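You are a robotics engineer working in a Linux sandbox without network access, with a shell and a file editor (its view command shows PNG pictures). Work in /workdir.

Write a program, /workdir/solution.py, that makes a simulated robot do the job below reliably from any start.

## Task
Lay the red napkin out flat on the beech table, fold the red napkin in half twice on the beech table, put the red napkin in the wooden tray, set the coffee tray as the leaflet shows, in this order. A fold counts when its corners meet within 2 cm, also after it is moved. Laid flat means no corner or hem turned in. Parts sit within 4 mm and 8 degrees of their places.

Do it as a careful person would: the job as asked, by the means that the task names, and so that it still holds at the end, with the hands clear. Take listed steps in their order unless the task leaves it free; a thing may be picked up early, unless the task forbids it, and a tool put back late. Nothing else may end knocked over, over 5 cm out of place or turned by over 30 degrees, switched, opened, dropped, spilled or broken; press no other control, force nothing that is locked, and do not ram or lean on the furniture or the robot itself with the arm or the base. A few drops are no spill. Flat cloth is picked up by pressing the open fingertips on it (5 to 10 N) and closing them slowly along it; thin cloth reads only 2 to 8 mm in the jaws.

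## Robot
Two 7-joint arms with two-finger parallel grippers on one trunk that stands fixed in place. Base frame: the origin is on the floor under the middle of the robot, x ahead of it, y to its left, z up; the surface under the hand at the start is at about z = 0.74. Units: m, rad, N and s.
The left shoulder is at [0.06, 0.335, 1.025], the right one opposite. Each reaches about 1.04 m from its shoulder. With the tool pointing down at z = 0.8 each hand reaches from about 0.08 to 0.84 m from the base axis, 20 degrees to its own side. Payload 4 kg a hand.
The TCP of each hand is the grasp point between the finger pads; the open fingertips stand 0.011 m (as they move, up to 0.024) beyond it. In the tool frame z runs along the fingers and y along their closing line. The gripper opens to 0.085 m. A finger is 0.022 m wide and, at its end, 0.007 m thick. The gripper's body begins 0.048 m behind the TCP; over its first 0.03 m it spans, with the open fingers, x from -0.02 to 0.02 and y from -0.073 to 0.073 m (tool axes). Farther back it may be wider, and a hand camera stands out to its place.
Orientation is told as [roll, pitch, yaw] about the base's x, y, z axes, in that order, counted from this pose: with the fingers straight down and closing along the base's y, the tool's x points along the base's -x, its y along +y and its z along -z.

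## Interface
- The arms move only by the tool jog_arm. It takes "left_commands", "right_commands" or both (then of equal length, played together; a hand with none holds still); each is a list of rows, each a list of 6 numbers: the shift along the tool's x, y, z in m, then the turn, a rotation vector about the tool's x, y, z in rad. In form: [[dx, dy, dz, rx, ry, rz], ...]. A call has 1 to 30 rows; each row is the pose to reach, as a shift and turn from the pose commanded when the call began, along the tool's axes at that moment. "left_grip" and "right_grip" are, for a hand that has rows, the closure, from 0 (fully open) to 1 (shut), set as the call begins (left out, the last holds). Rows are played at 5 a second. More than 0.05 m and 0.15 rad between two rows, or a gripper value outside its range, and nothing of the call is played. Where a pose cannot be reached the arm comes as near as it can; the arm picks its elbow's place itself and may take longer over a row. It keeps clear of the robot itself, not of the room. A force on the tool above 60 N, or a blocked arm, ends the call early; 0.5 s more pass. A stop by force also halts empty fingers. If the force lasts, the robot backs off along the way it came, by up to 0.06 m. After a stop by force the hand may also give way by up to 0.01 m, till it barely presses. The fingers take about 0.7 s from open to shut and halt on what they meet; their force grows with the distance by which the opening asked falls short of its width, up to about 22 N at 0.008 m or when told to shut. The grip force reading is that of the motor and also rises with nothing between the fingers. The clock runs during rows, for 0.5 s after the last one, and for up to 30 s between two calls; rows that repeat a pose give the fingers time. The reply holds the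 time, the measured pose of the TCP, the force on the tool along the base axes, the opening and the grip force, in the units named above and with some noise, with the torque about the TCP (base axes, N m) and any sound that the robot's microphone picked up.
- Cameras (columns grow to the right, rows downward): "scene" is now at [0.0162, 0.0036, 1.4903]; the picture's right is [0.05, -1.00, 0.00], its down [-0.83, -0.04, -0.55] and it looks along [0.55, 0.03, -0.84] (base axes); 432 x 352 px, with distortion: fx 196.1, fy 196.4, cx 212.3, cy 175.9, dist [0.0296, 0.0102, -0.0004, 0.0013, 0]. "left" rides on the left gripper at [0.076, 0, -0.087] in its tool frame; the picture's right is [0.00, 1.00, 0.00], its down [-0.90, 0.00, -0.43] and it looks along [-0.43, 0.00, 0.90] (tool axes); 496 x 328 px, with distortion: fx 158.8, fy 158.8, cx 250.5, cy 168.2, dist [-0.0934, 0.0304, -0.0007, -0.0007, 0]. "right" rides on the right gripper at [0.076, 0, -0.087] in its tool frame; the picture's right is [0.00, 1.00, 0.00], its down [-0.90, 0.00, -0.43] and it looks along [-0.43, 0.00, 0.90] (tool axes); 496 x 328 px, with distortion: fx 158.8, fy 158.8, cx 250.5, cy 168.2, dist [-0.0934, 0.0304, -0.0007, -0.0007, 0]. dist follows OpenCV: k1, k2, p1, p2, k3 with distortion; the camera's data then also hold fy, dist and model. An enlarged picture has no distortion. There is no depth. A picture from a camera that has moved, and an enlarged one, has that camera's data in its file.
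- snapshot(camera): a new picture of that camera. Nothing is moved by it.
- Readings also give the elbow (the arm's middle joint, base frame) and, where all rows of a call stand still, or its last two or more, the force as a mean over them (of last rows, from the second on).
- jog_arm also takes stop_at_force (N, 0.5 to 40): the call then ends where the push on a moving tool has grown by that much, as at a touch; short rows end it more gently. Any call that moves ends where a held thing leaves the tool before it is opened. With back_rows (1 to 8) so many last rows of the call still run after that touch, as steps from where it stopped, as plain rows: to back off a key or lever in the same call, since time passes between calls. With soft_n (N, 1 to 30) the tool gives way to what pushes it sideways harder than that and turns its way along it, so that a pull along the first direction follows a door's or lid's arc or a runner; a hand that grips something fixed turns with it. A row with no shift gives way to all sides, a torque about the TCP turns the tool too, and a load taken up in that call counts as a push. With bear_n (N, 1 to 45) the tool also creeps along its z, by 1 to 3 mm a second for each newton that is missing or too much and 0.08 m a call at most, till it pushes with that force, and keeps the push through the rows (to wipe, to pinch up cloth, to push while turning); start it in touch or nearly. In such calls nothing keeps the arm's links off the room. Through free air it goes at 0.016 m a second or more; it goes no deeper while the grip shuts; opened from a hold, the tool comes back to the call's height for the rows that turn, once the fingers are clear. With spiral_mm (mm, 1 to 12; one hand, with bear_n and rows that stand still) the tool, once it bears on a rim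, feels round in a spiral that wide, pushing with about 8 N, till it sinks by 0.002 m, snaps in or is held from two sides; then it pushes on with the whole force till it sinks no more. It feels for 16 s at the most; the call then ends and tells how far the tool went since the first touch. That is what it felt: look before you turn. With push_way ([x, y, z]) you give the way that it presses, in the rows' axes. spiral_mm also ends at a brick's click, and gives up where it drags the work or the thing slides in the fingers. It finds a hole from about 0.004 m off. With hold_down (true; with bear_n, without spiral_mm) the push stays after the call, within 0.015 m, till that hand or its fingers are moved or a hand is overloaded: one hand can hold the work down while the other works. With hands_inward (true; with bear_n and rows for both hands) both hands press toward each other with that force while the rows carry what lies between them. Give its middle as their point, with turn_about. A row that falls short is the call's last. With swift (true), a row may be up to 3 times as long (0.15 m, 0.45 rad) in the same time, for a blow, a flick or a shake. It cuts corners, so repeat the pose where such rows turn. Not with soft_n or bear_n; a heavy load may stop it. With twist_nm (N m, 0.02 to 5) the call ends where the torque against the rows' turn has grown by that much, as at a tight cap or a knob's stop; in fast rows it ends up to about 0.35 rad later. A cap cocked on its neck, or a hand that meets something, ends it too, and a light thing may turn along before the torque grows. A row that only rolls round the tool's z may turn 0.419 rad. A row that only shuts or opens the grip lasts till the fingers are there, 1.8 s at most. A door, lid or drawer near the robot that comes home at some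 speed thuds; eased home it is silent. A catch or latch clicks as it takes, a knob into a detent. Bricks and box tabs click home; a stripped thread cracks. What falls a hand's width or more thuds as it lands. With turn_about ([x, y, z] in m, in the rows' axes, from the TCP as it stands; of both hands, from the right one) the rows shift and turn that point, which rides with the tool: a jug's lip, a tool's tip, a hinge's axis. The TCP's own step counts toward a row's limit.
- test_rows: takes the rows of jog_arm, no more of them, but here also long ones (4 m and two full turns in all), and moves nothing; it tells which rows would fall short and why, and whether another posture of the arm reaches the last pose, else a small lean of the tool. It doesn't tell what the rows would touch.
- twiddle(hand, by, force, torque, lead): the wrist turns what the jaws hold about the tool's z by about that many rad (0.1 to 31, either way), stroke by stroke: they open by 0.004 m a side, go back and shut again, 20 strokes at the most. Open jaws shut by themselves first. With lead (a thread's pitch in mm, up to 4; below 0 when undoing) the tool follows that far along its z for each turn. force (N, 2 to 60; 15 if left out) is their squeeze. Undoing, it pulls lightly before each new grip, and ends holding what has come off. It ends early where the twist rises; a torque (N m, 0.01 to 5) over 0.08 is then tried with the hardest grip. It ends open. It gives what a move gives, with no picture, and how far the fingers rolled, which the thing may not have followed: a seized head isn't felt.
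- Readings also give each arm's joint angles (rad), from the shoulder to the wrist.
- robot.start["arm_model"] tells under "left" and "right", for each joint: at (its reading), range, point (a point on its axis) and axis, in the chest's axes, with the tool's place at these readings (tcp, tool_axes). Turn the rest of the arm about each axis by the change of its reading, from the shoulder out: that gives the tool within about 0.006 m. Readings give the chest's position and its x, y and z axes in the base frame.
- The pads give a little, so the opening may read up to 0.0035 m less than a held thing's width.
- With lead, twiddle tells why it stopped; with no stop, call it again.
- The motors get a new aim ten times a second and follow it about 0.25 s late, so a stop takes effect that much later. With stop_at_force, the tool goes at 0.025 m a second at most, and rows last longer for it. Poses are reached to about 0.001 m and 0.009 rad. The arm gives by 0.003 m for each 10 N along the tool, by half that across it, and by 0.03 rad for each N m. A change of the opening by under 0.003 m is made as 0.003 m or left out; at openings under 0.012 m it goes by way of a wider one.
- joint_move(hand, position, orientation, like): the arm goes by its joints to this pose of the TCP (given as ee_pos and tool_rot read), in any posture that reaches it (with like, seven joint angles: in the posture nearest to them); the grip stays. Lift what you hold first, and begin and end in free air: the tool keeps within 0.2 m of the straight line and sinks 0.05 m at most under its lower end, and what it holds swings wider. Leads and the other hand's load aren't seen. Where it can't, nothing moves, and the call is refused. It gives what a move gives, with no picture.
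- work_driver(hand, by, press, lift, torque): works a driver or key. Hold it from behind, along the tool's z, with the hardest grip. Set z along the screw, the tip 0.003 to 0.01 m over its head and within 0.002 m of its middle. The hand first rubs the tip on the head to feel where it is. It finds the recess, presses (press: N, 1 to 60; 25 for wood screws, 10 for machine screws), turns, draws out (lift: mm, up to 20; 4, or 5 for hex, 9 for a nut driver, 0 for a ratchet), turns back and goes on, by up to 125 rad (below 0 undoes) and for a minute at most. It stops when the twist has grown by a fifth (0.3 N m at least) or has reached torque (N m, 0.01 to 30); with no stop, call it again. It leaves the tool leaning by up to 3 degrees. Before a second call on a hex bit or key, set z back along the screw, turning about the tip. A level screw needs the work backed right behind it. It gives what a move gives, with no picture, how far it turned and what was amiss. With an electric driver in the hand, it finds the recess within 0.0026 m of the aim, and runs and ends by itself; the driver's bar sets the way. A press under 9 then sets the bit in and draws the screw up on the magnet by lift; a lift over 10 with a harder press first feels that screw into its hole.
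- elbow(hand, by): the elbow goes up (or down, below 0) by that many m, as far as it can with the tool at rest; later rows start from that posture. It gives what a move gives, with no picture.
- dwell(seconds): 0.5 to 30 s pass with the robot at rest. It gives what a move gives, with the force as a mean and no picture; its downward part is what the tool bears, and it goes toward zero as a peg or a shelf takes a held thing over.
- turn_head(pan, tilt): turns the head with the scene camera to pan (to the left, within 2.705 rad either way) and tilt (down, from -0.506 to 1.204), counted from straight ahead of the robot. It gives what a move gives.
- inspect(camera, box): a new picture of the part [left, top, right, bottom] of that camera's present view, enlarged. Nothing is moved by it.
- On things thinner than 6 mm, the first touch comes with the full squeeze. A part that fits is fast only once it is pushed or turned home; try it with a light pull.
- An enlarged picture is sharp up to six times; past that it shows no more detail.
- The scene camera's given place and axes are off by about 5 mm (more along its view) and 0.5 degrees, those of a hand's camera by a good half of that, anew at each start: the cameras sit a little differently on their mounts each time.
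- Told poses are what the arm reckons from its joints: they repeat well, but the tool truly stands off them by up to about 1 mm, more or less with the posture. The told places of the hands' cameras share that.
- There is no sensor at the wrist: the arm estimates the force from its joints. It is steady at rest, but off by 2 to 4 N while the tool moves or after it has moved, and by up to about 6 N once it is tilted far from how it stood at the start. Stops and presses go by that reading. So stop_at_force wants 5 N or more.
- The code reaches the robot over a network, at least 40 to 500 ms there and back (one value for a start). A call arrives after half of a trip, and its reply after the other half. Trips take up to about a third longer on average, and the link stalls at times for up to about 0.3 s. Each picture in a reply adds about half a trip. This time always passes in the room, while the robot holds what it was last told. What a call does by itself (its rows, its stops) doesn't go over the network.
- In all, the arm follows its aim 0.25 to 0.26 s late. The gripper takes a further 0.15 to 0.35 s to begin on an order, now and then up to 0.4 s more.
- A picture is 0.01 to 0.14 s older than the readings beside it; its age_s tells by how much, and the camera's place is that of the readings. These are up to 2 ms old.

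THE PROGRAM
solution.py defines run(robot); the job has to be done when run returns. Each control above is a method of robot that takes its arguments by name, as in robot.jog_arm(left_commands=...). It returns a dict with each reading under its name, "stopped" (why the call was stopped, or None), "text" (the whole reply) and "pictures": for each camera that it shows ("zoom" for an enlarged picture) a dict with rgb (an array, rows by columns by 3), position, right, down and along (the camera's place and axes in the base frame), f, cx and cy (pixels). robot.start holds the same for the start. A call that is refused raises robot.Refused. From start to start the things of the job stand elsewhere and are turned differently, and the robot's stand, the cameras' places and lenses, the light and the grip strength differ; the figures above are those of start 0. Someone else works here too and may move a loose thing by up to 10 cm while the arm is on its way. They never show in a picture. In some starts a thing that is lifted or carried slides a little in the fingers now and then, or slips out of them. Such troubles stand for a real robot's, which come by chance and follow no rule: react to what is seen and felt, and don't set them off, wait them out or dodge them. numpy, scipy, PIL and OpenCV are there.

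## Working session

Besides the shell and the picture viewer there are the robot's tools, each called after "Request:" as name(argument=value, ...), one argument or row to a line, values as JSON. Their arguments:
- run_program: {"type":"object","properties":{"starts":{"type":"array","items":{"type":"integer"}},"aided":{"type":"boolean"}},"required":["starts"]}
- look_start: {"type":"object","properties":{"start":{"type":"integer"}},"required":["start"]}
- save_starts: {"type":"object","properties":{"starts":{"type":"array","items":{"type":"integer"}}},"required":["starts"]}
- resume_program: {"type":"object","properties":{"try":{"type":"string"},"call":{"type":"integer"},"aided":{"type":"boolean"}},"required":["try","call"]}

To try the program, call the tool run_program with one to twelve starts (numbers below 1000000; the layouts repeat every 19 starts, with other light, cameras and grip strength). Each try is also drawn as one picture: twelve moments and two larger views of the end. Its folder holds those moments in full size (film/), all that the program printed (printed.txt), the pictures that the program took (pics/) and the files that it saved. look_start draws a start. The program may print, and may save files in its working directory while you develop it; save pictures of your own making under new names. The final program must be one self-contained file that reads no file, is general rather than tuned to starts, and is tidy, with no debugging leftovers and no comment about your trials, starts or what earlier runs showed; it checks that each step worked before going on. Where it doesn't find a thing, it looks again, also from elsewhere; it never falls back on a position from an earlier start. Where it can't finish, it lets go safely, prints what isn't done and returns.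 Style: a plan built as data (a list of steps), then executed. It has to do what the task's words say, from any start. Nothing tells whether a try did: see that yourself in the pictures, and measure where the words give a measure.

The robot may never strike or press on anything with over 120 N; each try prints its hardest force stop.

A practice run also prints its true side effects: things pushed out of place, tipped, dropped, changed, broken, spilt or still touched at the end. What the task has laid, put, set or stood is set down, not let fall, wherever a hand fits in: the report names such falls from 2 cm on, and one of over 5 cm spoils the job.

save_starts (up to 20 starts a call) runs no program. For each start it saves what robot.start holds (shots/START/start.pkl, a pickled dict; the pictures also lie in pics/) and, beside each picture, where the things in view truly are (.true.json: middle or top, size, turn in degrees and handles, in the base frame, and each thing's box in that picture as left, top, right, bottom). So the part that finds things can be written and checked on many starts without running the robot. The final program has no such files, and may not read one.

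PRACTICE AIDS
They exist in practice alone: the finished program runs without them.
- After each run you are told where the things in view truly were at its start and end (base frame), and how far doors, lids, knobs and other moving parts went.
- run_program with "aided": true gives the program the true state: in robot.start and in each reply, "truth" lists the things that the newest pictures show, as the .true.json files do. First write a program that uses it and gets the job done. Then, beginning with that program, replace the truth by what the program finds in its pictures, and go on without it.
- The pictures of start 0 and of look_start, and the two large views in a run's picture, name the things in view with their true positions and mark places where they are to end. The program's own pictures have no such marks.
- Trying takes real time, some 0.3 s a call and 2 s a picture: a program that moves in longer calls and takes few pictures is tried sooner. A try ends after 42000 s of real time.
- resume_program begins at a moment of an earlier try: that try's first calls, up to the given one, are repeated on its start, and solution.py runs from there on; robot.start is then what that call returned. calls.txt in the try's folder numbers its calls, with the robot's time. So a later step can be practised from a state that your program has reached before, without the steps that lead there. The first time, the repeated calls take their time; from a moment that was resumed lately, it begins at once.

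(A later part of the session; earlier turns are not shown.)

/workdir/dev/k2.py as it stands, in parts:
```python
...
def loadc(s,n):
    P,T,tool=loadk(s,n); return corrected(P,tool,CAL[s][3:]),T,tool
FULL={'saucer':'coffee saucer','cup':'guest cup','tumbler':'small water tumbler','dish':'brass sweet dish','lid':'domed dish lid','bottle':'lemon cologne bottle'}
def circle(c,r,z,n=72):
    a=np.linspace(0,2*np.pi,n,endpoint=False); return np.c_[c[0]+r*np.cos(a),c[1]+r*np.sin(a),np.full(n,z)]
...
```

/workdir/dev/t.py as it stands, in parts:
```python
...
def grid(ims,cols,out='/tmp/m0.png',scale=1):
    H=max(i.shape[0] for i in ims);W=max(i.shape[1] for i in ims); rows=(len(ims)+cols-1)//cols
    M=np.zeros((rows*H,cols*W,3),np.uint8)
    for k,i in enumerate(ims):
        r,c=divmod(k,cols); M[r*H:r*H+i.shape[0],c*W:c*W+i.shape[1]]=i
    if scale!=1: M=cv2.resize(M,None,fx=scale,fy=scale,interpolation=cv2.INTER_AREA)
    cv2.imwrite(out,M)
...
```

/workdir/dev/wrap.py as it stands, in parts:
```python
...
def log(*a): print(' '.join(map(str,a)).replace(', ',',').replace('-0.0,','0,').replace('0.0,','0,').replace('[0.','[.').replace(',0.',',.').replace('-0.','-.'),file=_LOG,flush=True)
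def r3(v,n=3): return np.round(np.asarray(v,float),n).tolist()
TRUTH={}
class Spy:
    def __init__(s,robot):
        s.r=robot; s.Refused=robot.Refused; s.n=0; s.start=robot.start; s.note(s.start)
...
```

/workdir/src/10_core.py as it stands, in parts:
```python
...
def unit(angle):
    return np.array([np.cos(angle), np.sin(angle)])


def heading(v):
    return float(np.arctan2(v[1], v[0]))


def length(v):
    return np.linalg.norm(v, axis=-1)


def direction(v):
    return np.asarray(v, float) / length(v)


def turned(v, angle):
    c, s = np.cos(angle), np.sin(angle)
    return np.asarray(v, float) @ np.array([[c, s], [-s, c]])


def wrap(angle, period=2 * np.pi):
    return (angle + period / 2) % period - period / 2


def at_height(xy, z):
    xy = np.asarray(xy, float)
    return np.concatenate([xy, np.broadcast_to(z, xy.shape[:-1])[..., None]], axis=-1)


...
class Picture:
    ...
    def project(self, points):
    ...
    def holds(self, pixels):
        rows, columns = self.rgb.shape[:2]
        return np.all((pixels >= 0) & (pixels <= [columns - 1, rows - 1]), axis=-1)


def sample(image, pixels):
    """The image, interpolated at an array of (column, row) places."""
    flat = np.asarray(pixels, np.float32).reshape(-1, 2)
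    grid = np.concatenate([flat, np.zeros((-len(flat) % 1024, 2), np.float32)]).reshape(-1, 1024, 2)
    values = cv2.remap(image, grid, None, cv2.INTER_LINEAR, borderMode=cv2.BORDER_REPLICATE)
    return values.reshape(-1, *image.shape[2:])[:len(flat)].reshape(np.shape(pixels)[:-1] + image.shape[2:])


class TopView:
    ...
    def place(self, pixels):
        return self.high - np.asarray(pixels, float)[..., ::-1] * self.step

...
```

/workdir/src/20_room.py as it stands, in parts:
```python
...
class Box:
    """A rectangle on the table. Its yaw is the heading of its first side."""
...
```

```bash
cd /workdir && cat >> dev/k2.py <<'EOF'
def true_foot(T,k):
    t=T[FULL[k]]; y=np.radians(t['yaw']); return np.r_[t['centre'][:2]-0.008*unit(y)*(k=='cup'),t['foot_top_z'][0]],y
EOF
python3 - <<'EOF'
exec(open('/workdir/dev/k2.py').read())
PR={'saucer':[(0.03,0.011),(0.01,0.006)],'cup':[(0.018,0.055)],'dish':[(0.021,0.026),(0.004,0.016)],'lid':[(0.02,0.018),(0.011,0.025)],'bottle':[(0.012,0.056),(0.003,0.08)]}
for k,ps in PR.items():
    for r,z in ps:
        V=[]
        for s in STARTS:
            for n in ('K1z','K0z',k):
                P,T,tool=loadc(s,n); f,y=true_foot(T,k); px=P.project(circle(f,r,f[2]+z,16)); c=sample(P.rgb,px)[P.holds(px)].astype(float)+4
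                if len(c): V.append(np.c_[np.log(c[:,0]/c[:,1]),np.log(c[:,1]/c[:,2]),c[:,1]])
        V=np.vstack(V); print(k,r,z,[np.round(np.percentile(V[:,i],[2,10,50,90,98]),2).tolist() for i in range(3)])
for s in STARTS:
    P,T,tool=loadc(s,'K1z'); K=T['crockery tray']; B=Box(K['centre'][:2],np.radians(K['yaw']),(1,1))
    o=[]
    for L in ([(-0.17,0),(0.17,-0.03),(0,-0.115),(-0.17,-0.05),(0.17,-0.06)],[(0,0),(0,0.05),(-0.05,-0.02),(0.1,-0.01)]):
        c=np.median(sample(P.rgb,P.project(at_height(B.place(np.array(L)),0.742))).astype(float)+4,0); o+=[round(np.log(c[0]/c[1]),2),round(np.log(c[1]/c[2]),2),c[1]]
    print(s,np.array(o))
EOF
```

```text
saucer 0.03 0.011 [[-0.05, -0.01, 0.0, 0.07, 0.1], [-0.01, -0.0, 0.02, 0.07, 0.08], [191.0, 208.0, 242.0, 259.0, 259.0]]
saucer 0.01 0.006 [[-0.05, -0.01, 0.0, 0.06, 0.1], [-0.01, -0.0, 0.02, 0.06, 0.07], [199.0, 215.0, 248.5, 259.0, 259.0]]
cup 0.018 0.055 [[-0.04, -0.01, 0.05, 0.1, 0.13], [0.0, 0.02, 0.07, 0.12, 0.16], [106.86, 138.3, 185.0, 232.0, 258.14]]
dish 0.021 0.026 [[0.14, 0.32, 1.0, 1.39, 1.91], [0.56, 0.8, 1.34, 1.82, 2.03], [7.0, 14.0, 32.0, 130.5, 218.5]]
dish 0.004 0.016 [[0.0, 0.0, 0.08, 0.23, 0.3], [-0.03, -0.02, 0.01, 0.05, 0.07], [166.5, 185.0, 235.0, 258.0, 259.0]]
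lid 0.02 0.018 [[0.02, 0.27, 0.47, 0.59, 0.64], [0.53, 0.87, 1.28, 1.55, 1.76], [65.0, 72.0, 90.0, 117.0, 219.5]]
lid 0.011 0.025 [[-0.0, 0.0, 0.31, 0.53, 0.59], [0.05, 0.27, 0.99, 1.39, 1.62], [70.0, 80.0, 143.0, 258.0, 259.0]]
bottle 0.012 0.056 [[-0.03, -0.0, 0.06, 0.2, 0.48], [0.06, 0.36, 0.8, 1.1, 1.39], [78.0, 119.5, 216.0, 258.0, 259.0]]
bottle 0.003 0.08 [[-0.05, -0.0, 0.0, 0.48, 0.55], [-0.03, 0.0, 0.15, 1.43, 1.59], [64.5, 73.5, 251.0, 259.0, 259.0]]
0 [ 2.600e-01  3.000e-01  1.580e+02 -2.800e-01  6.000e-02  1.235e+02]
1 [ 2.000e-01  2.700e-01  2.060e+02 -3.200e-01  1.000e-02  1.755e+02]
2 [ 2.70e-01  3.00e-01  1.91e+02 -3.10e-01  3.00e-02  1.91e+02]
3 [ 1.50e-01  2.40e-01  1.44e+02 -4.30e-01 -3.00e-02  1.56e+02]
5 [ 2.20e-01  2.70e-01  1.67e+02 -2.90e-01  4.00e-02  1.78e+02]
8 [ 1.700e-01  2.100e-01  1.730e+02 -4.300e-01 -3.000e-02  1.775e+02]
9 [  0.2    0.28 170.    -0.41   0.   169.  ]
10 [ 1.90e-01  2.60e-01  1.67e+02 -3.80e-01  1.00e-02  1.67e+02]
11 [ 1.800e-01  2.200e-01  2.030e+02 -3.300e-01 -2.000e-02  1.945e+02]
15 [ 2.400e-01  3.400e-01  1.440e+02 -3.100e-01  7.000e-02  1.165e+02]
16 [ 2.10e-01  2.90e-01  1.90e+02 -3.70e-01  1.00e-02  1.56e+02]
18 [ 2.100e-01  3.200e-01  1.880e+02 -3.000e-01  6.000e-02  1.715e+02]
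```

```bash
cd /workdir && cat > src/50_partvis.py <<'EOF'


# ---------------------------------------------------------------- seeing the coffee things

FLOOR_Z = 0.744          # of the copper tray and of the crockery tray


def ramp(value, low, high):
    return np.clip((value - low) / (high - low), 0, 1)


def ring_of_points(radius, z, count):
    """Points round a level circle about the origin, and the circle's direction at each."""
    angles = np.linspace(0, 2 * np.pi, count, endpoint=False)
    return at_height(radius * unit(angles).T, z), at_height(unit(angles + np.pi / 2).T, 0.0)


def line_of_points(first, last, count=8):
    return np.linspace(first, last, count), np.tile(direction(np.subtract(last, first)), (count, 1))


def joined(curves):
    return tuple(np.concatenate(part) for part in zip(*curves))


class View:
    """A picture prepared for matching: which way its edges run, whatever their contrast, and its tints."""

    def __init__(self, picture, blur=1.0):
        self.picture = picture
        image = cv2.GaussianBlur(np.log(picture.rgb.astype(np.float32) + 20), (0, 0), blur)
        down, right = np.gradient(image, axis=(0, 1))
        xx, yy, xy = (cv2.GaussianBlur((a * b).sum(axis=2), (0, 0), blur)
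                      for a, b in ((right, right), (down, down), (right, down)))
        strength = 0.7 * (xx + yy) + 0.5 * cv2.GaussianBlur(xx + yy, (0, 0), 2.5 * blur) + (0.008 / blur) ** 2
        self.edges = (np.dstack([yy - xx, -2 * xy]) / strength[..., None]).astype(np.float32)
        rgb = cv2.GaussianBlur(picture.rgb.astype(np.float32), (0, 0), 0.7) + 4
        red, yellow = np.log(rgb[..., 0] / rgb[..., 1]), np.log(rgb[..., 1] / rgb[..., 2])
        self.tints = {"white": ramp(np.abs(red) + np.abs(yellow), 0.42, 0.26) * ramp(rgb[..., 1], 50, 90),
                      "pink": ramp(np.abs(yellow), 0.25, 0.12) * ramp(red, -0.2, -0.08),
                      "brass": ramp(yellow, 0.45, 0.7) * ramp(red, 0.05, 0.2),
                      "lemon": ramp(yellow, 0.2, 0.45) * ramp(np.abs(red), 0.2, 0.12)}

    def edge_support(self, points, tangents):
        """For each point, up to about 1 if an edge runs through it along its tangent."""
        pixels = self.picture.project(points)
        x, y = np.moveaxis(self.picture.project(points + 0.001 * tangents) - pixels, -1, 0)
        edges = sample(self.edges, pixels)
        agreement = (edges[..., 0] * (x * x - y * y) + edges[..., 1] * 2 * x * y) / (x * x + y * y + 1e-9)
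        return agreement * self.picture.holds(pixels)

    def tint(self, name, points):
        pixels = self.picture.project(points)
        return sample(self.tints[name], pixels) * self.picture.holds(pixels)


class Shape:
    """A round part, measured from the middle of its foot."""

    def __init__(self, radius, height, circles, tints=(), wall=None, marks=(), mark_tint=None, period=None):
        self.radius, self.height, self.wall, self.period = radius, height, wall, period
        self.circles = joined(ring_of_points(r, z, count) for r, z, count in circles)
        self.tints = [(name, ring_of_points(r, z, 10)[0]) for name, r, z in tints]
        self.marks = joined(line_of_points(*mark) for mark in marks)
        self.mark_tint = mark_tint

    def side_lines(self, eyes):
        """The wall's two outlines as seen from these places."""
        (r0, z0), (r1, z1) = self.wall
        heights = np.linspace(z0, z1, 8)
        radii = np.interp(heights, (z0, z1), (r0, r1))
        radius_at_eye = r0 + (r1 - r0) * (eyes[:, 2] - z0) / (z1 - z0)
        aside = np.arccos(np.clip(radius_at_eye / (length(eyes[:, :2]) + 1e-6), -1, 1))
        curves = []
        for sense in (1, -1):
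            outward = unit(np.arctan2(eyes[:, 1], eyes[:, 0]) + sense * aside).T[:, None]
            points = at_height(outward * radii[:, None], heights)
            curves.append((points, np.broadcast_to((points[:, -1:] - points[:, :1]) / (z1 - z0), points.shape)))
        return curves

    def match(self, feet, axes, views):
        """How well the pictures bear out each of these poses: by outline, weighed down where the tints differ."""
        total = 0
        for view in views:
            curves = [tuple(np.broadcast_to(part, (len(feet), *part.shape)) for part in self.circles)]
            if self.wall:
                curves += self.side_lines(((view.picture.position - feet)[:, None] @ axes)[:, 0])
            points, tangents = (np.concatenate(part, axis=1) @ np.swapaxes(axes, -1, -2) for part in zip(*curves))
            score = view.edge_support(feet[:, None] + points, tangents).mean(axis=1)
            for name, probes in self.tints:
                share = view.tint(name, feet[:, None] + probes @ np.swapaxes(axes, -1, -2)).mean(axis=1)
                score = score * ramp(share, -0.1, 0.5)
            total = total + score / len(views)
        return total


SWEET = [(0.0095 * x, 0.0095 * y, 0.016) for x, y in ((1, 1), (-1, 1), (-1, -1), (1, -1), (1, 1))]
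SHAPES = {
    "saucer": Shape(0.046, 0.020, [(0.0454, 0.0194, 48), (0.020, 0.008, 16)],
                    [("white", 0.032, 0.011), ("white", 0.010, 0.006)]),
    "cup": Shape(0.0285, 0.055, [(0.0275, 0.0545, 48)], [("white", 0.018, 0.055)],
                 marks=[((0.032, y, 0.046), (0.040, y, 0.045)) for y in (0.003, -0.003)],
                 mark_tint=("white", (0.033, 0, 0.046), (0.042, 0, 0.044)), period=2 * np.pi),
    "tumbler": Shape(0.025, 0.072, [(0.024, 0.071, 40), (0.021, 0.001, 20)], wall=((0.0215, 0.008), (0.0245, 0.066))),
    "dish": Shape(0.027, 0.027, [(0.0265, 0.0265, 32), (0.0246, 0.0265, 24)],
                  [("brass", 0.022, 0.026), ("pink", 0.005, 0.016)],
                  marks=list(zip(SWEET, SWEET[1:])), period=np.pi / 2),
    "lid": Shape(0.0275, 0.046, [(0.027, 0.0066, 40), (0.0064, 0.040, 12)],
                 [("brass", 0.020, 0.018), ("brass", 0.010, 0.026)]),
    "bottle": Shape(0.015, 0.080, [(0.015, 0.052, 24), (0.0076, 0.0775, 24)], [("lemon", 0.012, 0.056)],
                    wall=((0.015, 0.012), (0.015, 0.048)),
                    marks=[((-0.007, -0.0155, z), (0.007, -0.0155, z)) for z in (0.027, 0.033)],
                    mark_tint=("white", (-0.007, -0.0155, 0.030), (0.007, -0.0155, 0.030)), period=2 * np.pi),
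}


class Part:
    """Where one of the coffee things is: the middle of its foot, and its axes as a matrix's columns."""

    def __init__(self, name, foot, axes, score=0.0):
        self.name, self.shape = name, SHAPES[name]
        self.foot, self.axes, self.score = np.array(foot, float), axes, score

    @property
    def turn(self):
        return heading(self.axes[:, 0])

    @property
    def tilt(self):
        return float(np.arccos(min(self.axes[2, 2], 1.0)))

    def place(self, local):
        return self.foot + np.asarray(local) @ self.axes.T

    def bounds(self, margin):
        """Points that a picture has to hold to show the part with this margin."""
        return self.place(np.concatenate([ring_of_points(self.shape.radius + margin, z, 12)[0]
                                          for z in (0.0, self.shape.height)]))

    def best_of(self, twists, views):
        """The part after the best matching of these shifts and turns about its top."""
        turns = Rotation.from_rotvec(twists[:, 3:]).as_matrix()
        top = self.place((0, 0, 0.8 * self.shape.height))
        feet, axes = top + twists[:, :3] + turns @ (self.foot - top), turns @ self.axes
        scores = self.shape.match(feet, axes, views)
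        best = np.argmax(scores)
        return Part(self.name, feet[best], axes[best], float(scores[best]))

    def fitted(self, views, reach, free=2):
        """The pose near this one that matches best. Its first so many of x, y, z and two tilts may change."""
        scale = np.array([1, 1, 1, 25, 25, 0]) * np.eye(6)
        part = self.best_of(lattice(scale[:2] * 0.001, round(reach / 0.001)), views)
        for step in (0.001, 0.0005, 0.00025):
            for _ in range(12):
                before, part = part.score, part.best_of(lattice(scale[:free] * step, 1), views)
                if part.score < before + 1e-4:
                    break
        return part

    def with_marks_found(self, view):
        """The part turned about its axis to where its marks show, and how clearly they do."""
        shape = self.shape
        angles = np.radians(np.arange(-180, 180)) * shape.period / (2 * np.pi)
        axes = self.axes @ Rotation.from_rotvec(angles[:, None] * [0, 0, 1]).as_matrix()
        points, tangents = (part @ np.swapaxes(axes, -1, -2) for part in shape.marks)
        scores = view.edge_support(self.foot + points, tangents).mean(axis=1)
        if shape.mark_tint:
            name, first, last = shape.mark_tint
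            probes = self.foot + line_of_points(first, last)[0] @ np.swapaxes(axes, -1, -2)
            scores = scores * ramp(view.tint(name, probes).mean(axis=1), 0, 0.5)
        scores = ndimage.gaussian_filter1d(scores, 2, mode="wrap")
        return Part(self.name, self.foot, axes[np.argmax(scores)], self.score), float(scores.max())


def lattice(moves, reach):
    """All sums of the moves, each taken from -reach to reach times."""
    counts = np.array(list(itertools.product(range(-reach, reach + 1), repeat=len(moves))))
    return counts @ moves


def upright(turn):
    return Rotation.from_rotvec((0, 0, turn)).as_matrix()
EOF
cat > dev/tp.py <<'EOF'
exec(open('/workdir/dev/k2.py').read())
import time
for n in ('K1z','K0z'):
  for s in STARTS:
    P,T,tool=loadc(s,n); V=View(P,1.2); K=T['crockery tray']; o=[]; t0=time.time()
    G=np.array(K['centre'][:2])+lattice(np.eye(2)*0.003,60); feet=at_height(G,0.743)
    for k,sh in SHAPES.items():
        f,y=true_foot(T,k); sc=sh.match(feet,np.eye(3)[None],[V]); d=length(G-f[:2])
        o.append('%s %.2f/%.2f'%(k[:3],sc[d<0.012].max() if (d<0.012).any() else -1,sc[d>0.012].max()))
    print(n,s,' '.join(o),round(time.time()-t0,1))
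EOF
python3 dev/tp.py
```

```text
K1z 0 sau 0.85/0.54 cup 0.77/0.52 tum 0.62/0.60 dis 0.86/0.47 lid 0.74/0.69 bot 0.82/0.18 1.2
K1z 1 sau 0.82/0.49 cup 0.74/0.53 tum 0.71/0.58 dis 0.88/0.42 lid 0.73/0.61 bot 0.82/0.52 1.0
K1z 2 sau 0.79/0.45 cup 0.82/0.52 tum 0.75/0.53 dis 0.86/0.47 lid 0.70/0.40 bot 0.81/0.83 1.1
K1z 3 sau 0.91/0.49 cup 0.83/0.53 tum 0.67/0.46 dis 0.87/0.34 lid 0.72/0.39 bot 0.81/0.81 1.0
K1z 5 sau 0.85/0.52 cup 0.79/0.53 tum 0.60/0.54 dis 0.83/0.57 lid 0.80/0.50 bot 0.83/0.77 1.1
K1z 8 sau 0.92/0.54 cup 0.73/0.66 tum 0.70/0.48 dis 0.85/0.36 lid 0.72/0.43 bot 0.81/0.75 1.0
K1z 9 sau 0.87/0.58 cup 0.00/0.54 tum 0.69/0.53 dis 0.90/0.46 lid 0.78/0.47 bot 0.89/0.75 1.1
K1z 10 sau 0.90/0.47 cup 0.85/0.53 tum 0.73/0.46 dis 0.90/0.36 lid 0.73/0.47 bot 0.78/0.76 1.0
K1z 11 sau 0.83/0.52 cup 0.76/0.57 tum 0.66/0.53 dis 0.88/0.50 lid 0.78/0.46 bot 0.85/0.69 1.1
K1z 15 sau 0.89/0.48 cup 0.79/0.53 tum 0.67/0.56 dis 0.86/0.33 lid 0.73/0.71 bot 0.88/0.44 1.2
K1z 16 sau 0.88/0.41 cup 0.85/0.53 tum 0.51/0.63 dis 0.88/0.36 lid 0.70/0.51 bot 0.83/0.65 1.2
K1z 18 sau 0.83/0.52 cup 0.78/0.53 tum 0.75/0.57 dis 0.87/0.46 lid 0.74/0.50 bot 0.84/0.85 1.1
K0z 0 sau 0.82/0.54 cup 0.76/0.53 tum 0.43/0.70 dis 0.90/0.42 lid 0.68/0.68 bot 0.68/0.33 1.1
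K0z 1 sau 0.80/0.53 cup 0.75/0.48 tum 0.43/0.68 dis 0.91/0.40 lid 0.72/0.68 bot 0.67/0.49 1.1
K0z 2 sau 0.80/0.46 cup 0.79/0.48 tum 0.54/0.64 dis 0.87/0.39 lid 0.73/0.68 bot 0.75/0.51 1.0
K0z 3 sau 0.89/0.47 cup 0.78/0.55 tum 0.52/0.52 dis 0.91/0.38 lid 0.70/0.67 bot 0.69/0.60 1.1
K0z 5 sau 0.82/0.51 cup 0.81/0.51 tum 0.36/0.64 dis 0.87/0.44 lid 0.82/0.68 bot 0.74/0.29 1.1
K0z 8 sau 0.89/0.55 cup 0.74/0.52 tum 0.48/0.52 dis 0.90/0.33 lid 0.73/0.65 bot 0.75/0.56 1.1
K0z 9 sau 0.89/0.59 cup 0.01/0.51 tum 0.47/0.48 dis 0.89/0.47 lid 0.73/0.68 bot 0.76/0.36 1.0
K0z 10 sau 0.91/0.49 cup 0.85/0.53 tum 0.48/0.53 dis 0.85/0.39 lid 0.63/0.68 bot 0.74/0.38 1.1
K0z 11 sau 0.87/0.55 cup 0.72/0.53 tum 0.51/0.59 dis 0.86/0.40 lid 0.69/0.69 bot 0.77/0.34 1.0
K0z 15 sau 0.85/0.50 cup 0.79/0.53 tum 0.47/0.49 dis 0.89/0.37 lid 0.67/0.70 bot 0.77/0.29 1.2
K0z 16 sau 0.83/0.42 cup 0.83/0.56 tum 0.36/0.65 dis 0.85/0.36 lid 0.71/0.69 bot 0.70/0.30 1.0
K0z 18 sau 0.86/0.51 cup 0.79/0.52 tum 0.51/0.70 dis 0.88/0.37 lid 0.66/0.67 bot 0.76/0.40 1.1
```

```bash
cd /workdir && python3 - <<'EOF'
s=open('src/50_partvis.py').read()
s=s.replace('''    def tint(self, name, points):''','''    def blank(self, points):
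        """Forget the edges of something known that lies within these points."""
        hull = cv2.convexHull(np.round(self.picture.project(points)).astype(np.int32))
        cv2.fillConvexPoly(self.edges, hull, (0, 0))

    def tint(self, name, points):''')
s=s.replace('''def upright(turn):
    return Rotation.from_rotvec((0, 0, turn)).as_matrix()
''','''def upright(turn):
    return Rotation.from_rotvec((0, 0, turn)).as_matrix()


def parts_in(view, feet, turn):
    """The parts that stand at any of these places. The plainest are found first and then left out of the search."""
    found = {}
    for name in ("saucer", "dish", "cup", "lid", "bottle", "tumbler"):
        scores = SHAPES[name].match(feet, np.eye(3)[None], [view])
        part = Part(name, feet[np.argmax(scores)], upright(turn)).fitted([view], 0.002)
        if part.score > SHAPES[name].least:
            found[name] = part
            view.blank(part.bounds(0.002))
    return found
''')
s=s.replace("def __init__(self, radius, height, circles, tints=(), wall=None, marks=(), mark_tint=None, period=None):\n        self.radius, self.height, self.wall, self.period = radius, height, wall, period","def __init__(self, radius, height, circles, tints=(), wall=None, marks=(), mark_tint=None, period=None, least=0.6):\n        self.radius, self.height, self.wall, self.period, self.least = radius, height, wall, period, least")
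s=s.replace("wall=((0.0215, 0.008), (0.0245, 0.066))),","wall=((0.0215, 0.008), (0.0245, 0.066)),\n                     least=0.42),")
open('src/50_partvis.py','w').write(s)
EOF
cat > dev/tp.py <<'EOF'
exec(open('/workdir/dev/k2.py').read())
import time
for n in ('K1z','K0z','K1'):
  for s in STARTS:
    P,T,tool=loadc(s,n); V=View(P,1.2 if 'z' in n else 0.8); K=T['crockery tray']; o=[]; t0=time.time()
    G=np.array(K['centre'][:2])+lattice(np.eye(2)*0.003,60); feet=at_height(G,0.743)
    F=parts_in(V,feet,0.0)
    for k,sh in SHAPES.items():
        f,y=true_foot(T,k); rest=sh.match(feet,np.eye(3)[None],[V]).max()
        o.append('%s %.2f/%.2f e%.0f'%(k[:3],F[k].score,rest,1000*length(F[k].foot[:2]-f[:2])) if k in F else '%s   -/%.2f  '%(k[:3],rest))
    print(n,s,' | '.join(o))
EOF
python3 dev/tp.py
```

```text
K1z 0 sau 0.89/0.29 e2 | cup 0.79/0.34 e3 | tum 0.73/0.31 e1 | dis 0.87/0.26 e2 | lid 0.79/0.24 e1 | bot 0.85/0.16 e2
K1z 1 sau 0.83/0.27 e1 | cup 0.77/0.35 e2 | tum 0.74/0.28 e2 | dis 0.88/0.26 e2 | lid 0.76/0.19 e1 | bot 0.83/0.19 e1
K1z 2 sau 0.80/0.26 e1 | cup 0.82/0.32 e3 | tum 0.79/0.28 e1 | dis 0.90/0.16 e1 | lid 0.78/0.15 e1 | bot 0.82/0.16 e1
K1z 3 sau 0.93/0.26 e1 | cup 0.84/0.31 e4 | tum 0.74/0.28 e0 | dis 0.92/0.19 e1 | lid 0.78/0.16 e1 | bot 0.81/0.29 e0
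K1z 5 sau 0.86/0.24 e1 | cup 0.81/0.32 e1 | tum 0.61/0.27 e2 | dis 0.86/0.21 e2 | lid 0.82/0.18 e1 | bot 0.86/0.22 e1
K1z 8 sau 0.94/0.23 e1 | cup 0.74/0.41 e12 | tum 0.76/0.28 e0 | dis 0.89/0.17 e0 | lid 0.77/0.16 e2 | bot 0.84/0.20 e1
K1z 9 sau 0.90/0.25 e1 | cup   -/0.30   | tum 0.72/0.28 e0 | dis 0.90/0.24 e2 | lid 0.82/0.16 e0 | bot 0.89/0.12 e0
K1z 10 sau 0.94/0.23 e1 | cup 0.86/0.30 e3 | tum 0.73/0.29 e1 | dis 0.91/0.21 e1 | lid 0.75/0.18 e2 | bot 0.81/0.24 e1
K1z 11 sau 0.85/0.26 e1 | cup 0.77/0.31 e2 | tum 0.68/0.27 e1 | dis 0.89/0.18 e2 | lid 0.82/0.13 e1 | bot 0.88/0.16 e1
K1z 15 sau 0.92/0.26 e2 | cup 0.81/0.34 e4 | tum 0.70/0.30 e1 | dis 0.92/0.20 e0 | lid 0.81/0.25 e1 | bot 0.89/0.18 e1
K1z 16 sau 0.89/0.25 e2 | cup 0.88/0.34 e2 | tum 0.59/0.31 e1 | dis 0.89/0.16 e1 | lid 0.79/0.15 e1 | bot 0.84/0.14 e1
K1z 18 sau 0.87/0.29 e1 | cup 0.78/0.32 e3 | tum 0.76/0.27 e1 | dis 0.88/0.18 e1 | lid 0.78/0.14 e1 | bot 0.86/0.19 e1
K0z 0 sau 0.87/0.27 e1 | cup 0.80/0.33 e2 | tum 0.46/0.34 e1 | dis 0.92/0.16 e2 | lid 0.70/0.19 e1 | bot 0.75/0.25 e2
K0z 1 sau 0.84/0.26 e2 | cup 0.77/0.34 e3 | tum 0.48/0.37 e3 | dis 0.92/0.14 e3 | lid 0.73/0.19 e2 | bot 0.73/0.14 e2
K0z 2 sau 0.83/0.27 e1 | cup 0.83/0.36 e3 | tum 0.56/0.39 e2 | dis 0.92/0.13 e2 | lid 0.74/0.16 e2 | bot 0.76/0.16 e1
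K0z 3 sau 0.91/0.27 e1 | cup 0.79/0.30 e1 | tum 0.54/0.32 e2 | dis 0.92/0.17 e2 | lid 0.71/0.16 e2 | bot 0.70/0.21 e1
K0z 5 sau 0.84/0.28 e2 | cup 0.84/0.39 e4 | tum   -/0.36   | dis 0.92/0.16 e3 | lid 0.85/0.16 e1 | bot 0.74/0.18 e0
K0z 8 sau 0.91/0.28 e0 | cup 0.75/0.30 e7 | tum 0.51/0.36 e1 | dis 0.92/0.14 e1 | lid 0.76/0.17 e1 | bot 0.76/0.17 e1
K0z 9 sau 0.90/0.29 e1 | cup   -/0.31   | tum 0.51/0.36 e1 | dis 0.92/0.15 e3 | lid 0.76/0.18 e1 | bot 0.78/0.12 e1
K0z 10 sau 0.92/0.25 e1 | cup 0.86/0.31 e4 | tum 0.48/0.34 e1 | dis 0.92/0.15 e2 | lid 0.70/0.19 e4 | bot 0.75/0.20 e1
K0z 11 sau 0.88/0.28 e1 | cup 0.80/0.31 e3 | tum 0.51/0.35 e1 | dis 0.92/0.14 e2 | lid 0.75/0.18 e1 | bot 0.77/0.13 e0
K0z 15 sau 0.89/0.27 e2 | cup 0.80/0.34 e4 | tum 0.48/0.35 e1 | dis 0.93/0.14 e2 | lid 0.76/0.18 e1 | bot 0.78/0.15 e1
K0z 16 sau 0.83/0.28 e1 | cup 0.88/0.26 e2 | tum 0.50/0.37 e115 | dis 0.91/0.12 e2 | lid 0.71/0.18 e1 | bot 0.72/0.19 e1
K0z 18 sau 0.88/0.27 e1 | cup 0.82/0.34 e3 | tum 0.53/0.37 e1 | dis 0.91/0.14 e2 | lid 0.75/0.16 e2 | bot 0.77/0.16 e0
K1 0 sau 0.85/0.33 e1 | cup 0.77/0.32 e4 | tum 0.62/0.35 e1 | dis 0.79/0.27 e3 | lid 0.72/0.21 e2 | bot 0.80/0.13 e2
K1 1 sau 0.74/0.32 e1 | cup 0.77/0.33 e2 | tum 0.67/0.32 e2 | dis 0.81/0.22 e3 | lid 0.73/0.16 e2 | bot 0.78/0.13 e1
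K1 2 sau 0.77/0.26 e1 | cup 0.80/0.31 e3 | tum 0.75/0.31 e1 | dis 0.85/0.13 e0 | lid 0.77/0.11 e1 | bot 0.76/0.20 e0
K1 3 sau 0.86/0.27 e1 | cup 0.80/0.32 e4 | tum 0.69/0.32 e1 | dis 0.85/0.12 e1 | lid 0.76/0.11 e0 | bot 0.76/0.23 e1
K1 5 sau 0.77/0.24 e1 | cup 0.77/0.32 e4 | tum 0.53/0.35 e1 | dis 0.78/0.18 e2 | lid 0.73/0.12 e1 | bot 0.80/0.16 e1
K1 8 sau 0.85/0.21 e2 | cup 0.73/0.46 e13 | tum 0.71/0.35 e1 | dis 0.81/0.15 e1 | lid 0.75/0.12 e2 | bot 0.77/0.15 e2
K1 9 sau 0.83/0.23 e1 | cup 0.81/0.31 e6 | tum 0.68/0.30 e1 | dis 0.82/0.19 e3 | lid 0.77/0.15 e1 | bot 0.80/0.12 e0
K1 10 sau 0.85/0.23 e1 | cup 0.81/0.31 e3 | tum 0.69/0.34 e1 | dis 0.84/0.12 e1 | lid 0.73/0.18 e2 | bot 0.76/0.16 e1
K1 11 sau 0.80/0.33 e0 | cup 0.79/0.36 e5 | tum 0.63/0.34 e1 | dis 0.81/0.14 e2 | lid 0.78/0.12 e1 | bot 0.81/0.14 e1
K1 15 sau 0.85/0.30 e2 | cup 0.80/0.32 e5 | tum 0.64/0.35 e2 | dis 0.84/0.17 e1 | lid 0.77/0.15 e1 | bot 0.80/0.10 e0
K1 16 sau 0.78/0.24 e2 | cup 0.86/0.33 e2 | tum 0.54/0.30 e1 | dis 0.84/0.18 e1 | lid 0.73/0.24 e1 | bot 0.77/0.12 e1
K1 18 sau 0.83/0.31 e1 | cup 0.76/0.30 e5 | tum 0.71/0.29 e1 | dis 0.78/0.17 e1 | lid 0.78/0.20 e1 | bot 0.76/0.14 e0
```

```bash
cd /workdir && cat > dev/tp2.py <<'EOF'
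exec(open('/workdir/dev/k2.py').read())
import time
for k,sh in SHAPES.items():
    print(k); t0=time.time(); rows=[]
    for s in STARTS:
        P,T,tool=loadc(s,k); V=View(P,1.2); f,y=true_foot(T,k)
        p=Part(k,f+[0.003,-0.002,0],upright(0)).fitted([V],0.008); q=p.fitted([V],0.001,5)
        e=turned(p.foot[:2]-f[:2],-y)*1000; e5=np.r_[turned(q.foot[:2]-f[:2],-y),q.foot[2]-f[2]]*1000
        o='%2d sc %.2f e %5.1f %5.1f | 5dof %.2f e %5.1f %5.1f %5.1f tilt %4.1f (%s)'%(s,p.score,*e,q.score,*e5,np.degrees(q.tilt),T[FULL[k]]['tilt'])
        if sh.period: m,c=p.with_marks_found(V); o+=' turn err %.0f sc %.2f'%(np.degrees(wrap(m.turn-y,sh.period)),c)
        print('  ',o)
    print('  secs',round((time.time()-t0)/12,2))
EOF
python3 dev/tp2.py
```

```text
saucer
    0 sc 0.78 e   1.6  -0.9 | 5dof 0.86 e   2.3  -2.1   0.1 tilt  5.1 (0)
    1 sc 0.77 e  -0.1   0.5 | 5dof 0.83 e  -1.1   0.4  -1.0 tilt  4.3 (0)
    2 sc 0.79 e   0.1   0.2 | 5dof 0.86 e   0.4  -0.5  -2.2 tilt  2.3 (0)
    3 sc 0.86 e  -1.2   0.5 | 5dof 0.90 e  -1.9   1.4  -2.4 tilt  5.6 (0)
    5 sc 0.79 e  -1.5   1.3 | 5dof 0.87 e  -1.7  -0.7   2.1 tilt  4.6 (0)
    8 sc 0.85 e  -1.2  -0.8 | 5dof 0.91 e  -2.0  -0.2  -2.0 tilt  4.5 (0)
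    9 sc 0.83 e   1.2  -0.3 | 5dof 0.91 e   1.8  -1.1  -0.4 tilt  4.7 (0)
   10 sc 0.79 e  -1.6   0.9 | 5dof 0.87 e  -1.1   0.3   2.5 tilt  0.5 (0)
   11 sc 0.80 e   0.6   0.6 | 5dof 0.86 e   0.8   0.2  -2.5 tilt  1.8 (0)
   15 sc 0.81 e   0.1   0.2 | 5dof 0.87 e   0.4  -1.1  -0.2 tilt  4.3 (0)
   16 sc 0.82 e  -0.3  -1.2 | 5dof 0.88 e  -0.0   0.1   2.3 tilt  2.7 (7)
   18 sc 0.79 e   0.3   0.4 | 5dof 0.90 e   0.6  -1.2   0.8 tilt  5.1 (0)
  secs 0.05
cup
    0 sc 0.81 e  -3.5   0.5 | 5dof 0.86 e   0.9   6.8  -0.5 tilt  9.0 (0) turn err -2 sc 0.47
    1 sc 0.77 e  -3.6   1.3 | 5dof 0.83 e   2.2   5.1   0.7 tilt  8.6 (0) turn err -2 sc 0.50
    2 sc 0.75 e  -2.1  -0.1 | 5dof 0.80 e   1.3  -3.9   0.5 tilt  6.4 (0) turn err 0 sc 0.52
    3 sc 0.81 e  -2.3   1.7 | 5dof 0.85 e   2.5  -0.3   0.3 tilt  6.3 (0) turn err 100 sc 0.08
    5 sc 0.76 e  -0.7  -1.6 | 5dof 0.83 e   5.9  -5.6   1.2 tilt 10.1 (0) turn err 3 sc 0.27
    8 sc 0.61 e  -2.2   1.7 | 5dof 0.77 e -13.7  -2.2  10.5 tilt 12.1 (11) turn err -3 sc 0.47
    9 sc 0.79 e  -0.7  -1.4 | 5dof 0.84 e   5.6  -4.4   0.8 tilt  9.2 (0) turn err 2 sc 0.21
   10 sc 0.85 e  -3.0  -1.4 | 5dof 0.87 e   0.2  -1.4   1.8 tilt  3.2 (0) turn err 0 sc 0.62
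   11 sc 0.82 e  -2.1  -1.6 | 5dof 0.86 e   2.7  -5.7   0.2 tilt  8.3 (0) turn err 3 sc 0.26
   15 sc 0.82 e  -4.8   1.5 | 5dof 0.86 e  -3.3   7.1  -0.4 tilt  7.2 (0) turn err -2 sc 0.48
   16 sc 0.80 e  -2.2   0.5 | 5dof 0.86 e  -1.3  -3.5   2.9 tilt  3.9 (0) turn err -2 sc 0.50
   18 sc 0.80 e  -5.2   1.9 | 5dof 0.84 e  -1.6   5.9   0.3 tilt  6.9 (0) turn err -2 sc 0.51
  secs 0.05
tumbler
    0 sc 0.55 e   0.6  -0.9 | 5dof 0.61 e   0.2  -0.4   1.0 tilt  1.3 (0)
    1 sc 0.54 e   0.7  -0.4 | 5dof 0.58 e   1.3   0.3  -1.5 tilt  1.6 (0)
    2 sc 0.58 e  -1.3  -0.2 | 5dof 0.62 e  -0.9   0.5  -2.5 tilt  1.6 (0)
    3 sc 0.59 e  -1.3  -0.2 | 5dof 0.63 e  -1.3  -0.3   1.0 tilt  1.3 (0)
    5 sc 0.58 e   0.2   0.7 | 5dof 0.62 e   0.7   1.0   1.0 tilt  1.5 (0)
    8 sc 0.56 e  -0.8  -0.1 | 5dof 0.60 e  -1.0  -1.6   2.5 tilt  0.4 (0)
    9 sc 0.57 e  -0.2   0.1 | 5dof 0.60 e  -0.1  -0.1   1.3 tilt  1.1 (0)
   10 sc 0.59 e  -1.4   0.6 | 5dof 0.61 e  -1.2   1.5  -0.7 tilt  0.7 (0)
   11 sc 0.56 e  -1.0   0.2 | 5dof 0.58 e  -1.0   0.9  -1.2 tilt  1.5 (0)
   15 sc 0.60 e  -1.5   0.1 | 5dof 0.65 e  -1.9   0.2   1.0 tilt  2.0 (0)
   16 sc 0.57 e  -0.8  -0.1 | 5dof 0.62 e  -0.8  -1.2   1.0 tilt  1.1 (0)
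   18 sc 0.62 e  -1.4   0.6 | 5dof 0.63 e  -1.2   1.1  -0.7 tilt  0.5 (0)
  secs 0.04
dish
    0 sc 0.87 e   0.4  -0.6 | 5dof 0.90 e   0.2  -1.9   1.8 tilt  1.5 (0) turn err -0 sc 0.69
    1 sc 0.87 e   0.3   0.2 | 5dof 0.90 e   0.2  -0.7   1.5 tilt  1.1 (0) turn err 0 sc 0.68
    2 sc 0.90 e  -0.9   0.5 | 5dof 0.93 e  -1.3  -1.2   2.3 tilt  1.8 (0) turn err 0 sc 0.72
    3 sc 0.90 e  -0.5  -0.1 | 5dof 0.92 e  -0.7  -0.9   1.5 tilt  0.7 (0) turn err -0 sc 0.71
    5 sc 0.84 e  -0.5   1.4 | 5dof 0.89 e  -0.2  -0.3   3.3 tilt  1.8 (0) turn err 0 sc 0.67
    8 sc 0.90 e  -0.6  -1.7 | 5dof 0.92 e  -0.6  -3.4   1.8 tilt  2.7 (0) turn err 0 sc 0.70
    9 sc 0.89 e   0.3   0.2 | 5dof 0.91 e   0.2  -0.3   1.0 tilt  0.7 (0) turn err 0 sc 0.69
   10 sc 0.90 e  -1.1   0.7 | 5dof 0.92 e  -1.5  -1.2   2.0 tilt  2.5 (0) turn err 0 sc 0.71
   11 sc 0.89 e  -0.9   0.5 | 5dof 0.92 e  -1.3  -1.2   2.8 tilt  1.8 (0) turn err 0 sc 0.70
   15 sc 0.89 e  -1.0   0.2 | 5dof 0.91 e  -1.1  -0.5   1.5 tilt  0.7 (0) turn err 0 sc 0.70
   16 sc 0.90 e  -0.0  -1.3 | 5dof 0.91 e  -0.0  -2.1   0.0 tilt  1.5 (0) turn err -1 sc 0.73
   18 sc 0.87 e  -0.9   0.5 | 5dof 0.91 e  -1.2  -1.3   3.0 tilt  2.2 (0) turn err 1 sc 0.68
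  secs 0.05
lid
    0 sc 0.78 e   0.2  -0.3 | 5dof 0.85 e   0.5   0.2  -0.7 tilt  4.0 (0)
    1 sc 0.84 e   0.8   0.3 | 5dof 0.86 e   1.1  -0.5   2.3 tilt  0.8 (0)
    2 sc 0.84 e  -1.2   0.3 | 5dof 0.87 e  -1.2  -0.5   2.0 tilt  0.8 (0)
    3 sc 0.82 e  -0.8  -0.1 | 5dof 0.84 e  -0.9  -0.8   2.3 tilt  0.4 (0)
    5 sc 0.77 e   1.8  -0.1 | 5dof 0.87 e   1.6  -0.1   1.8 tilt  4.0 (0)
    8 sc 0.85 e  -0.8  -1.4 | 5dof 0.87 e  -0.9  -1.9   2.0 tilt  0.5 (0)
    9 sc 0.84 e  -0.2   0.3 | 5dof 0.86 e  -0.1  -0.2   1.5 tilt  0.4 (0)
   10 sc 0.80 e  -1.6   1.1 | 5dof 0.82 e  -1.5   0.3   2.3 tilt  0.5 (0)
   11 sc 0.83 e  -1.1   0.7 | 5dof 0.85 e  -1.3  -0.0   2.8 tilt  0.4 (0)
   15 sc 0.83 e  -1.4   0.8 | 5dof 0.87 e  -1.4  -0.5   3.0 tilt  0.4 (0)
   16 sc 0.86 e   0.3  -1.1 | 5dof 0.87 e   0.2  -1.6   1.2 tilt  0.0 (0)
   18 sc 0.82 e  -1.3   1.0 | 5dof 0.87 e  -1.0   1.3   0.1 tilt  4.0 (0)
  secs 0.04
bottle
    0 sc 0.83 e   0.1  -0.8 | 5dof 0.83 e   0.7   0.3   0.3 tilt  1.1 (0) turn err 0 sc 0.63
    1 sc 0.83 e   0.2  -0.1 | 5dof 0.85 e   0.7   1.4   1.5 tilt  1.8 (0) turn err 1 sc 0.61
    2 sc 0.86 e  -1.2   0.3 | 5dof 0.87 e  -0.6   1.4   0.5 tilt  1.1 (0) turn err 1 sc 0.59
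    3 sc 0.86 e  -1.1  -0.3 | 5dof 0.86 e  -0.9   0.5   0.3 tilt  0.7 (0) turn err 0 sc 0.60
    5 sc 0.85 e  -0.7   1.7 | 5dof 0.86 e  -0.5   2.5   0.0 tilt  0.7 (0) turn err 0 sc 0.72
    8 sc 0.86 e  -1.0  -1.3 | 5dof 0.86 e  -0.4  -0.2   0.3 tilt  1.1 (0) turn err 2 sc 0.60
    9 sc 0.87 e   0.1   0.2 | 5dof 0.87 e   0.2   0.8   0.5 tilt  0.7 (0) turn err -1 sc 0.67
   10 sc 0.86 e  -1.4   0.8 | 5dof 0.86 e  -1.2   1.6   0.3 tilt  0.7 (0) turn err 1 sc 0.62
   11 sc 0.87 e  -0.9   0.7 | 5dof 0.88 e  -0.8   1.1   0.0 tilt  0.4 (0) turn err 0 sc 0.68
   15 sc 0.86 e  -1.1   0.7 | 5dof 0.87 e  -1.1   0.9   0.5 tilt  0.4 (0) turn err 0 sc 0.75
   16 sc 0.73 e  -0.7  -1.1 | 5dof 0.74 e  -0.0   0.4  -0.2 tilt  1.5 (0) turn err 1 sc 0.59
   18 sc 0.85 e  -1.4   0.8 | 5dof 0.86 e  -0.7   1.9   0.5 tilt  1.1 (0) turn err 1 sc 0.66
  secs 0.04
```

```bash
cd /workdir && python3 - <<'EOF'
exec(open('/workdir/dev/k2.py').read())
ims=[]
for k,z in (('cup',0.055),('saucer',0.0195)):
  for s in (0,2,9,15):
    P,T,tool=loadc(s,k); f,y=true_foot(T,k)
    if k=='cup': f[:2]-=0.002*unit(y)
    a=np.radians(np.arange(0,360,0.5)); r=np.arange(SHAPES[k].radius+0.006,SHAPES[k].radius-0.012,-0.0001); A,Rr=np.meshgrid(a,r)
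    im=np.ascontiguousarray(sample(P.rgb,P.project(np.stack([f[0]+Rr*np.cos(A),f[1]+Rr*np.sin(A),f[2]+z+0*A],-1)))[...,::-1])
    for j in range(0,180,10):
        for i in range(0,720,90): cv2.circle(im,(i,j),1,(0,0,255) if j!=60 else (0,255,0),-1)
    ims.append(im)
grid(ims,2)
EOF
```

```text
(no output)
```

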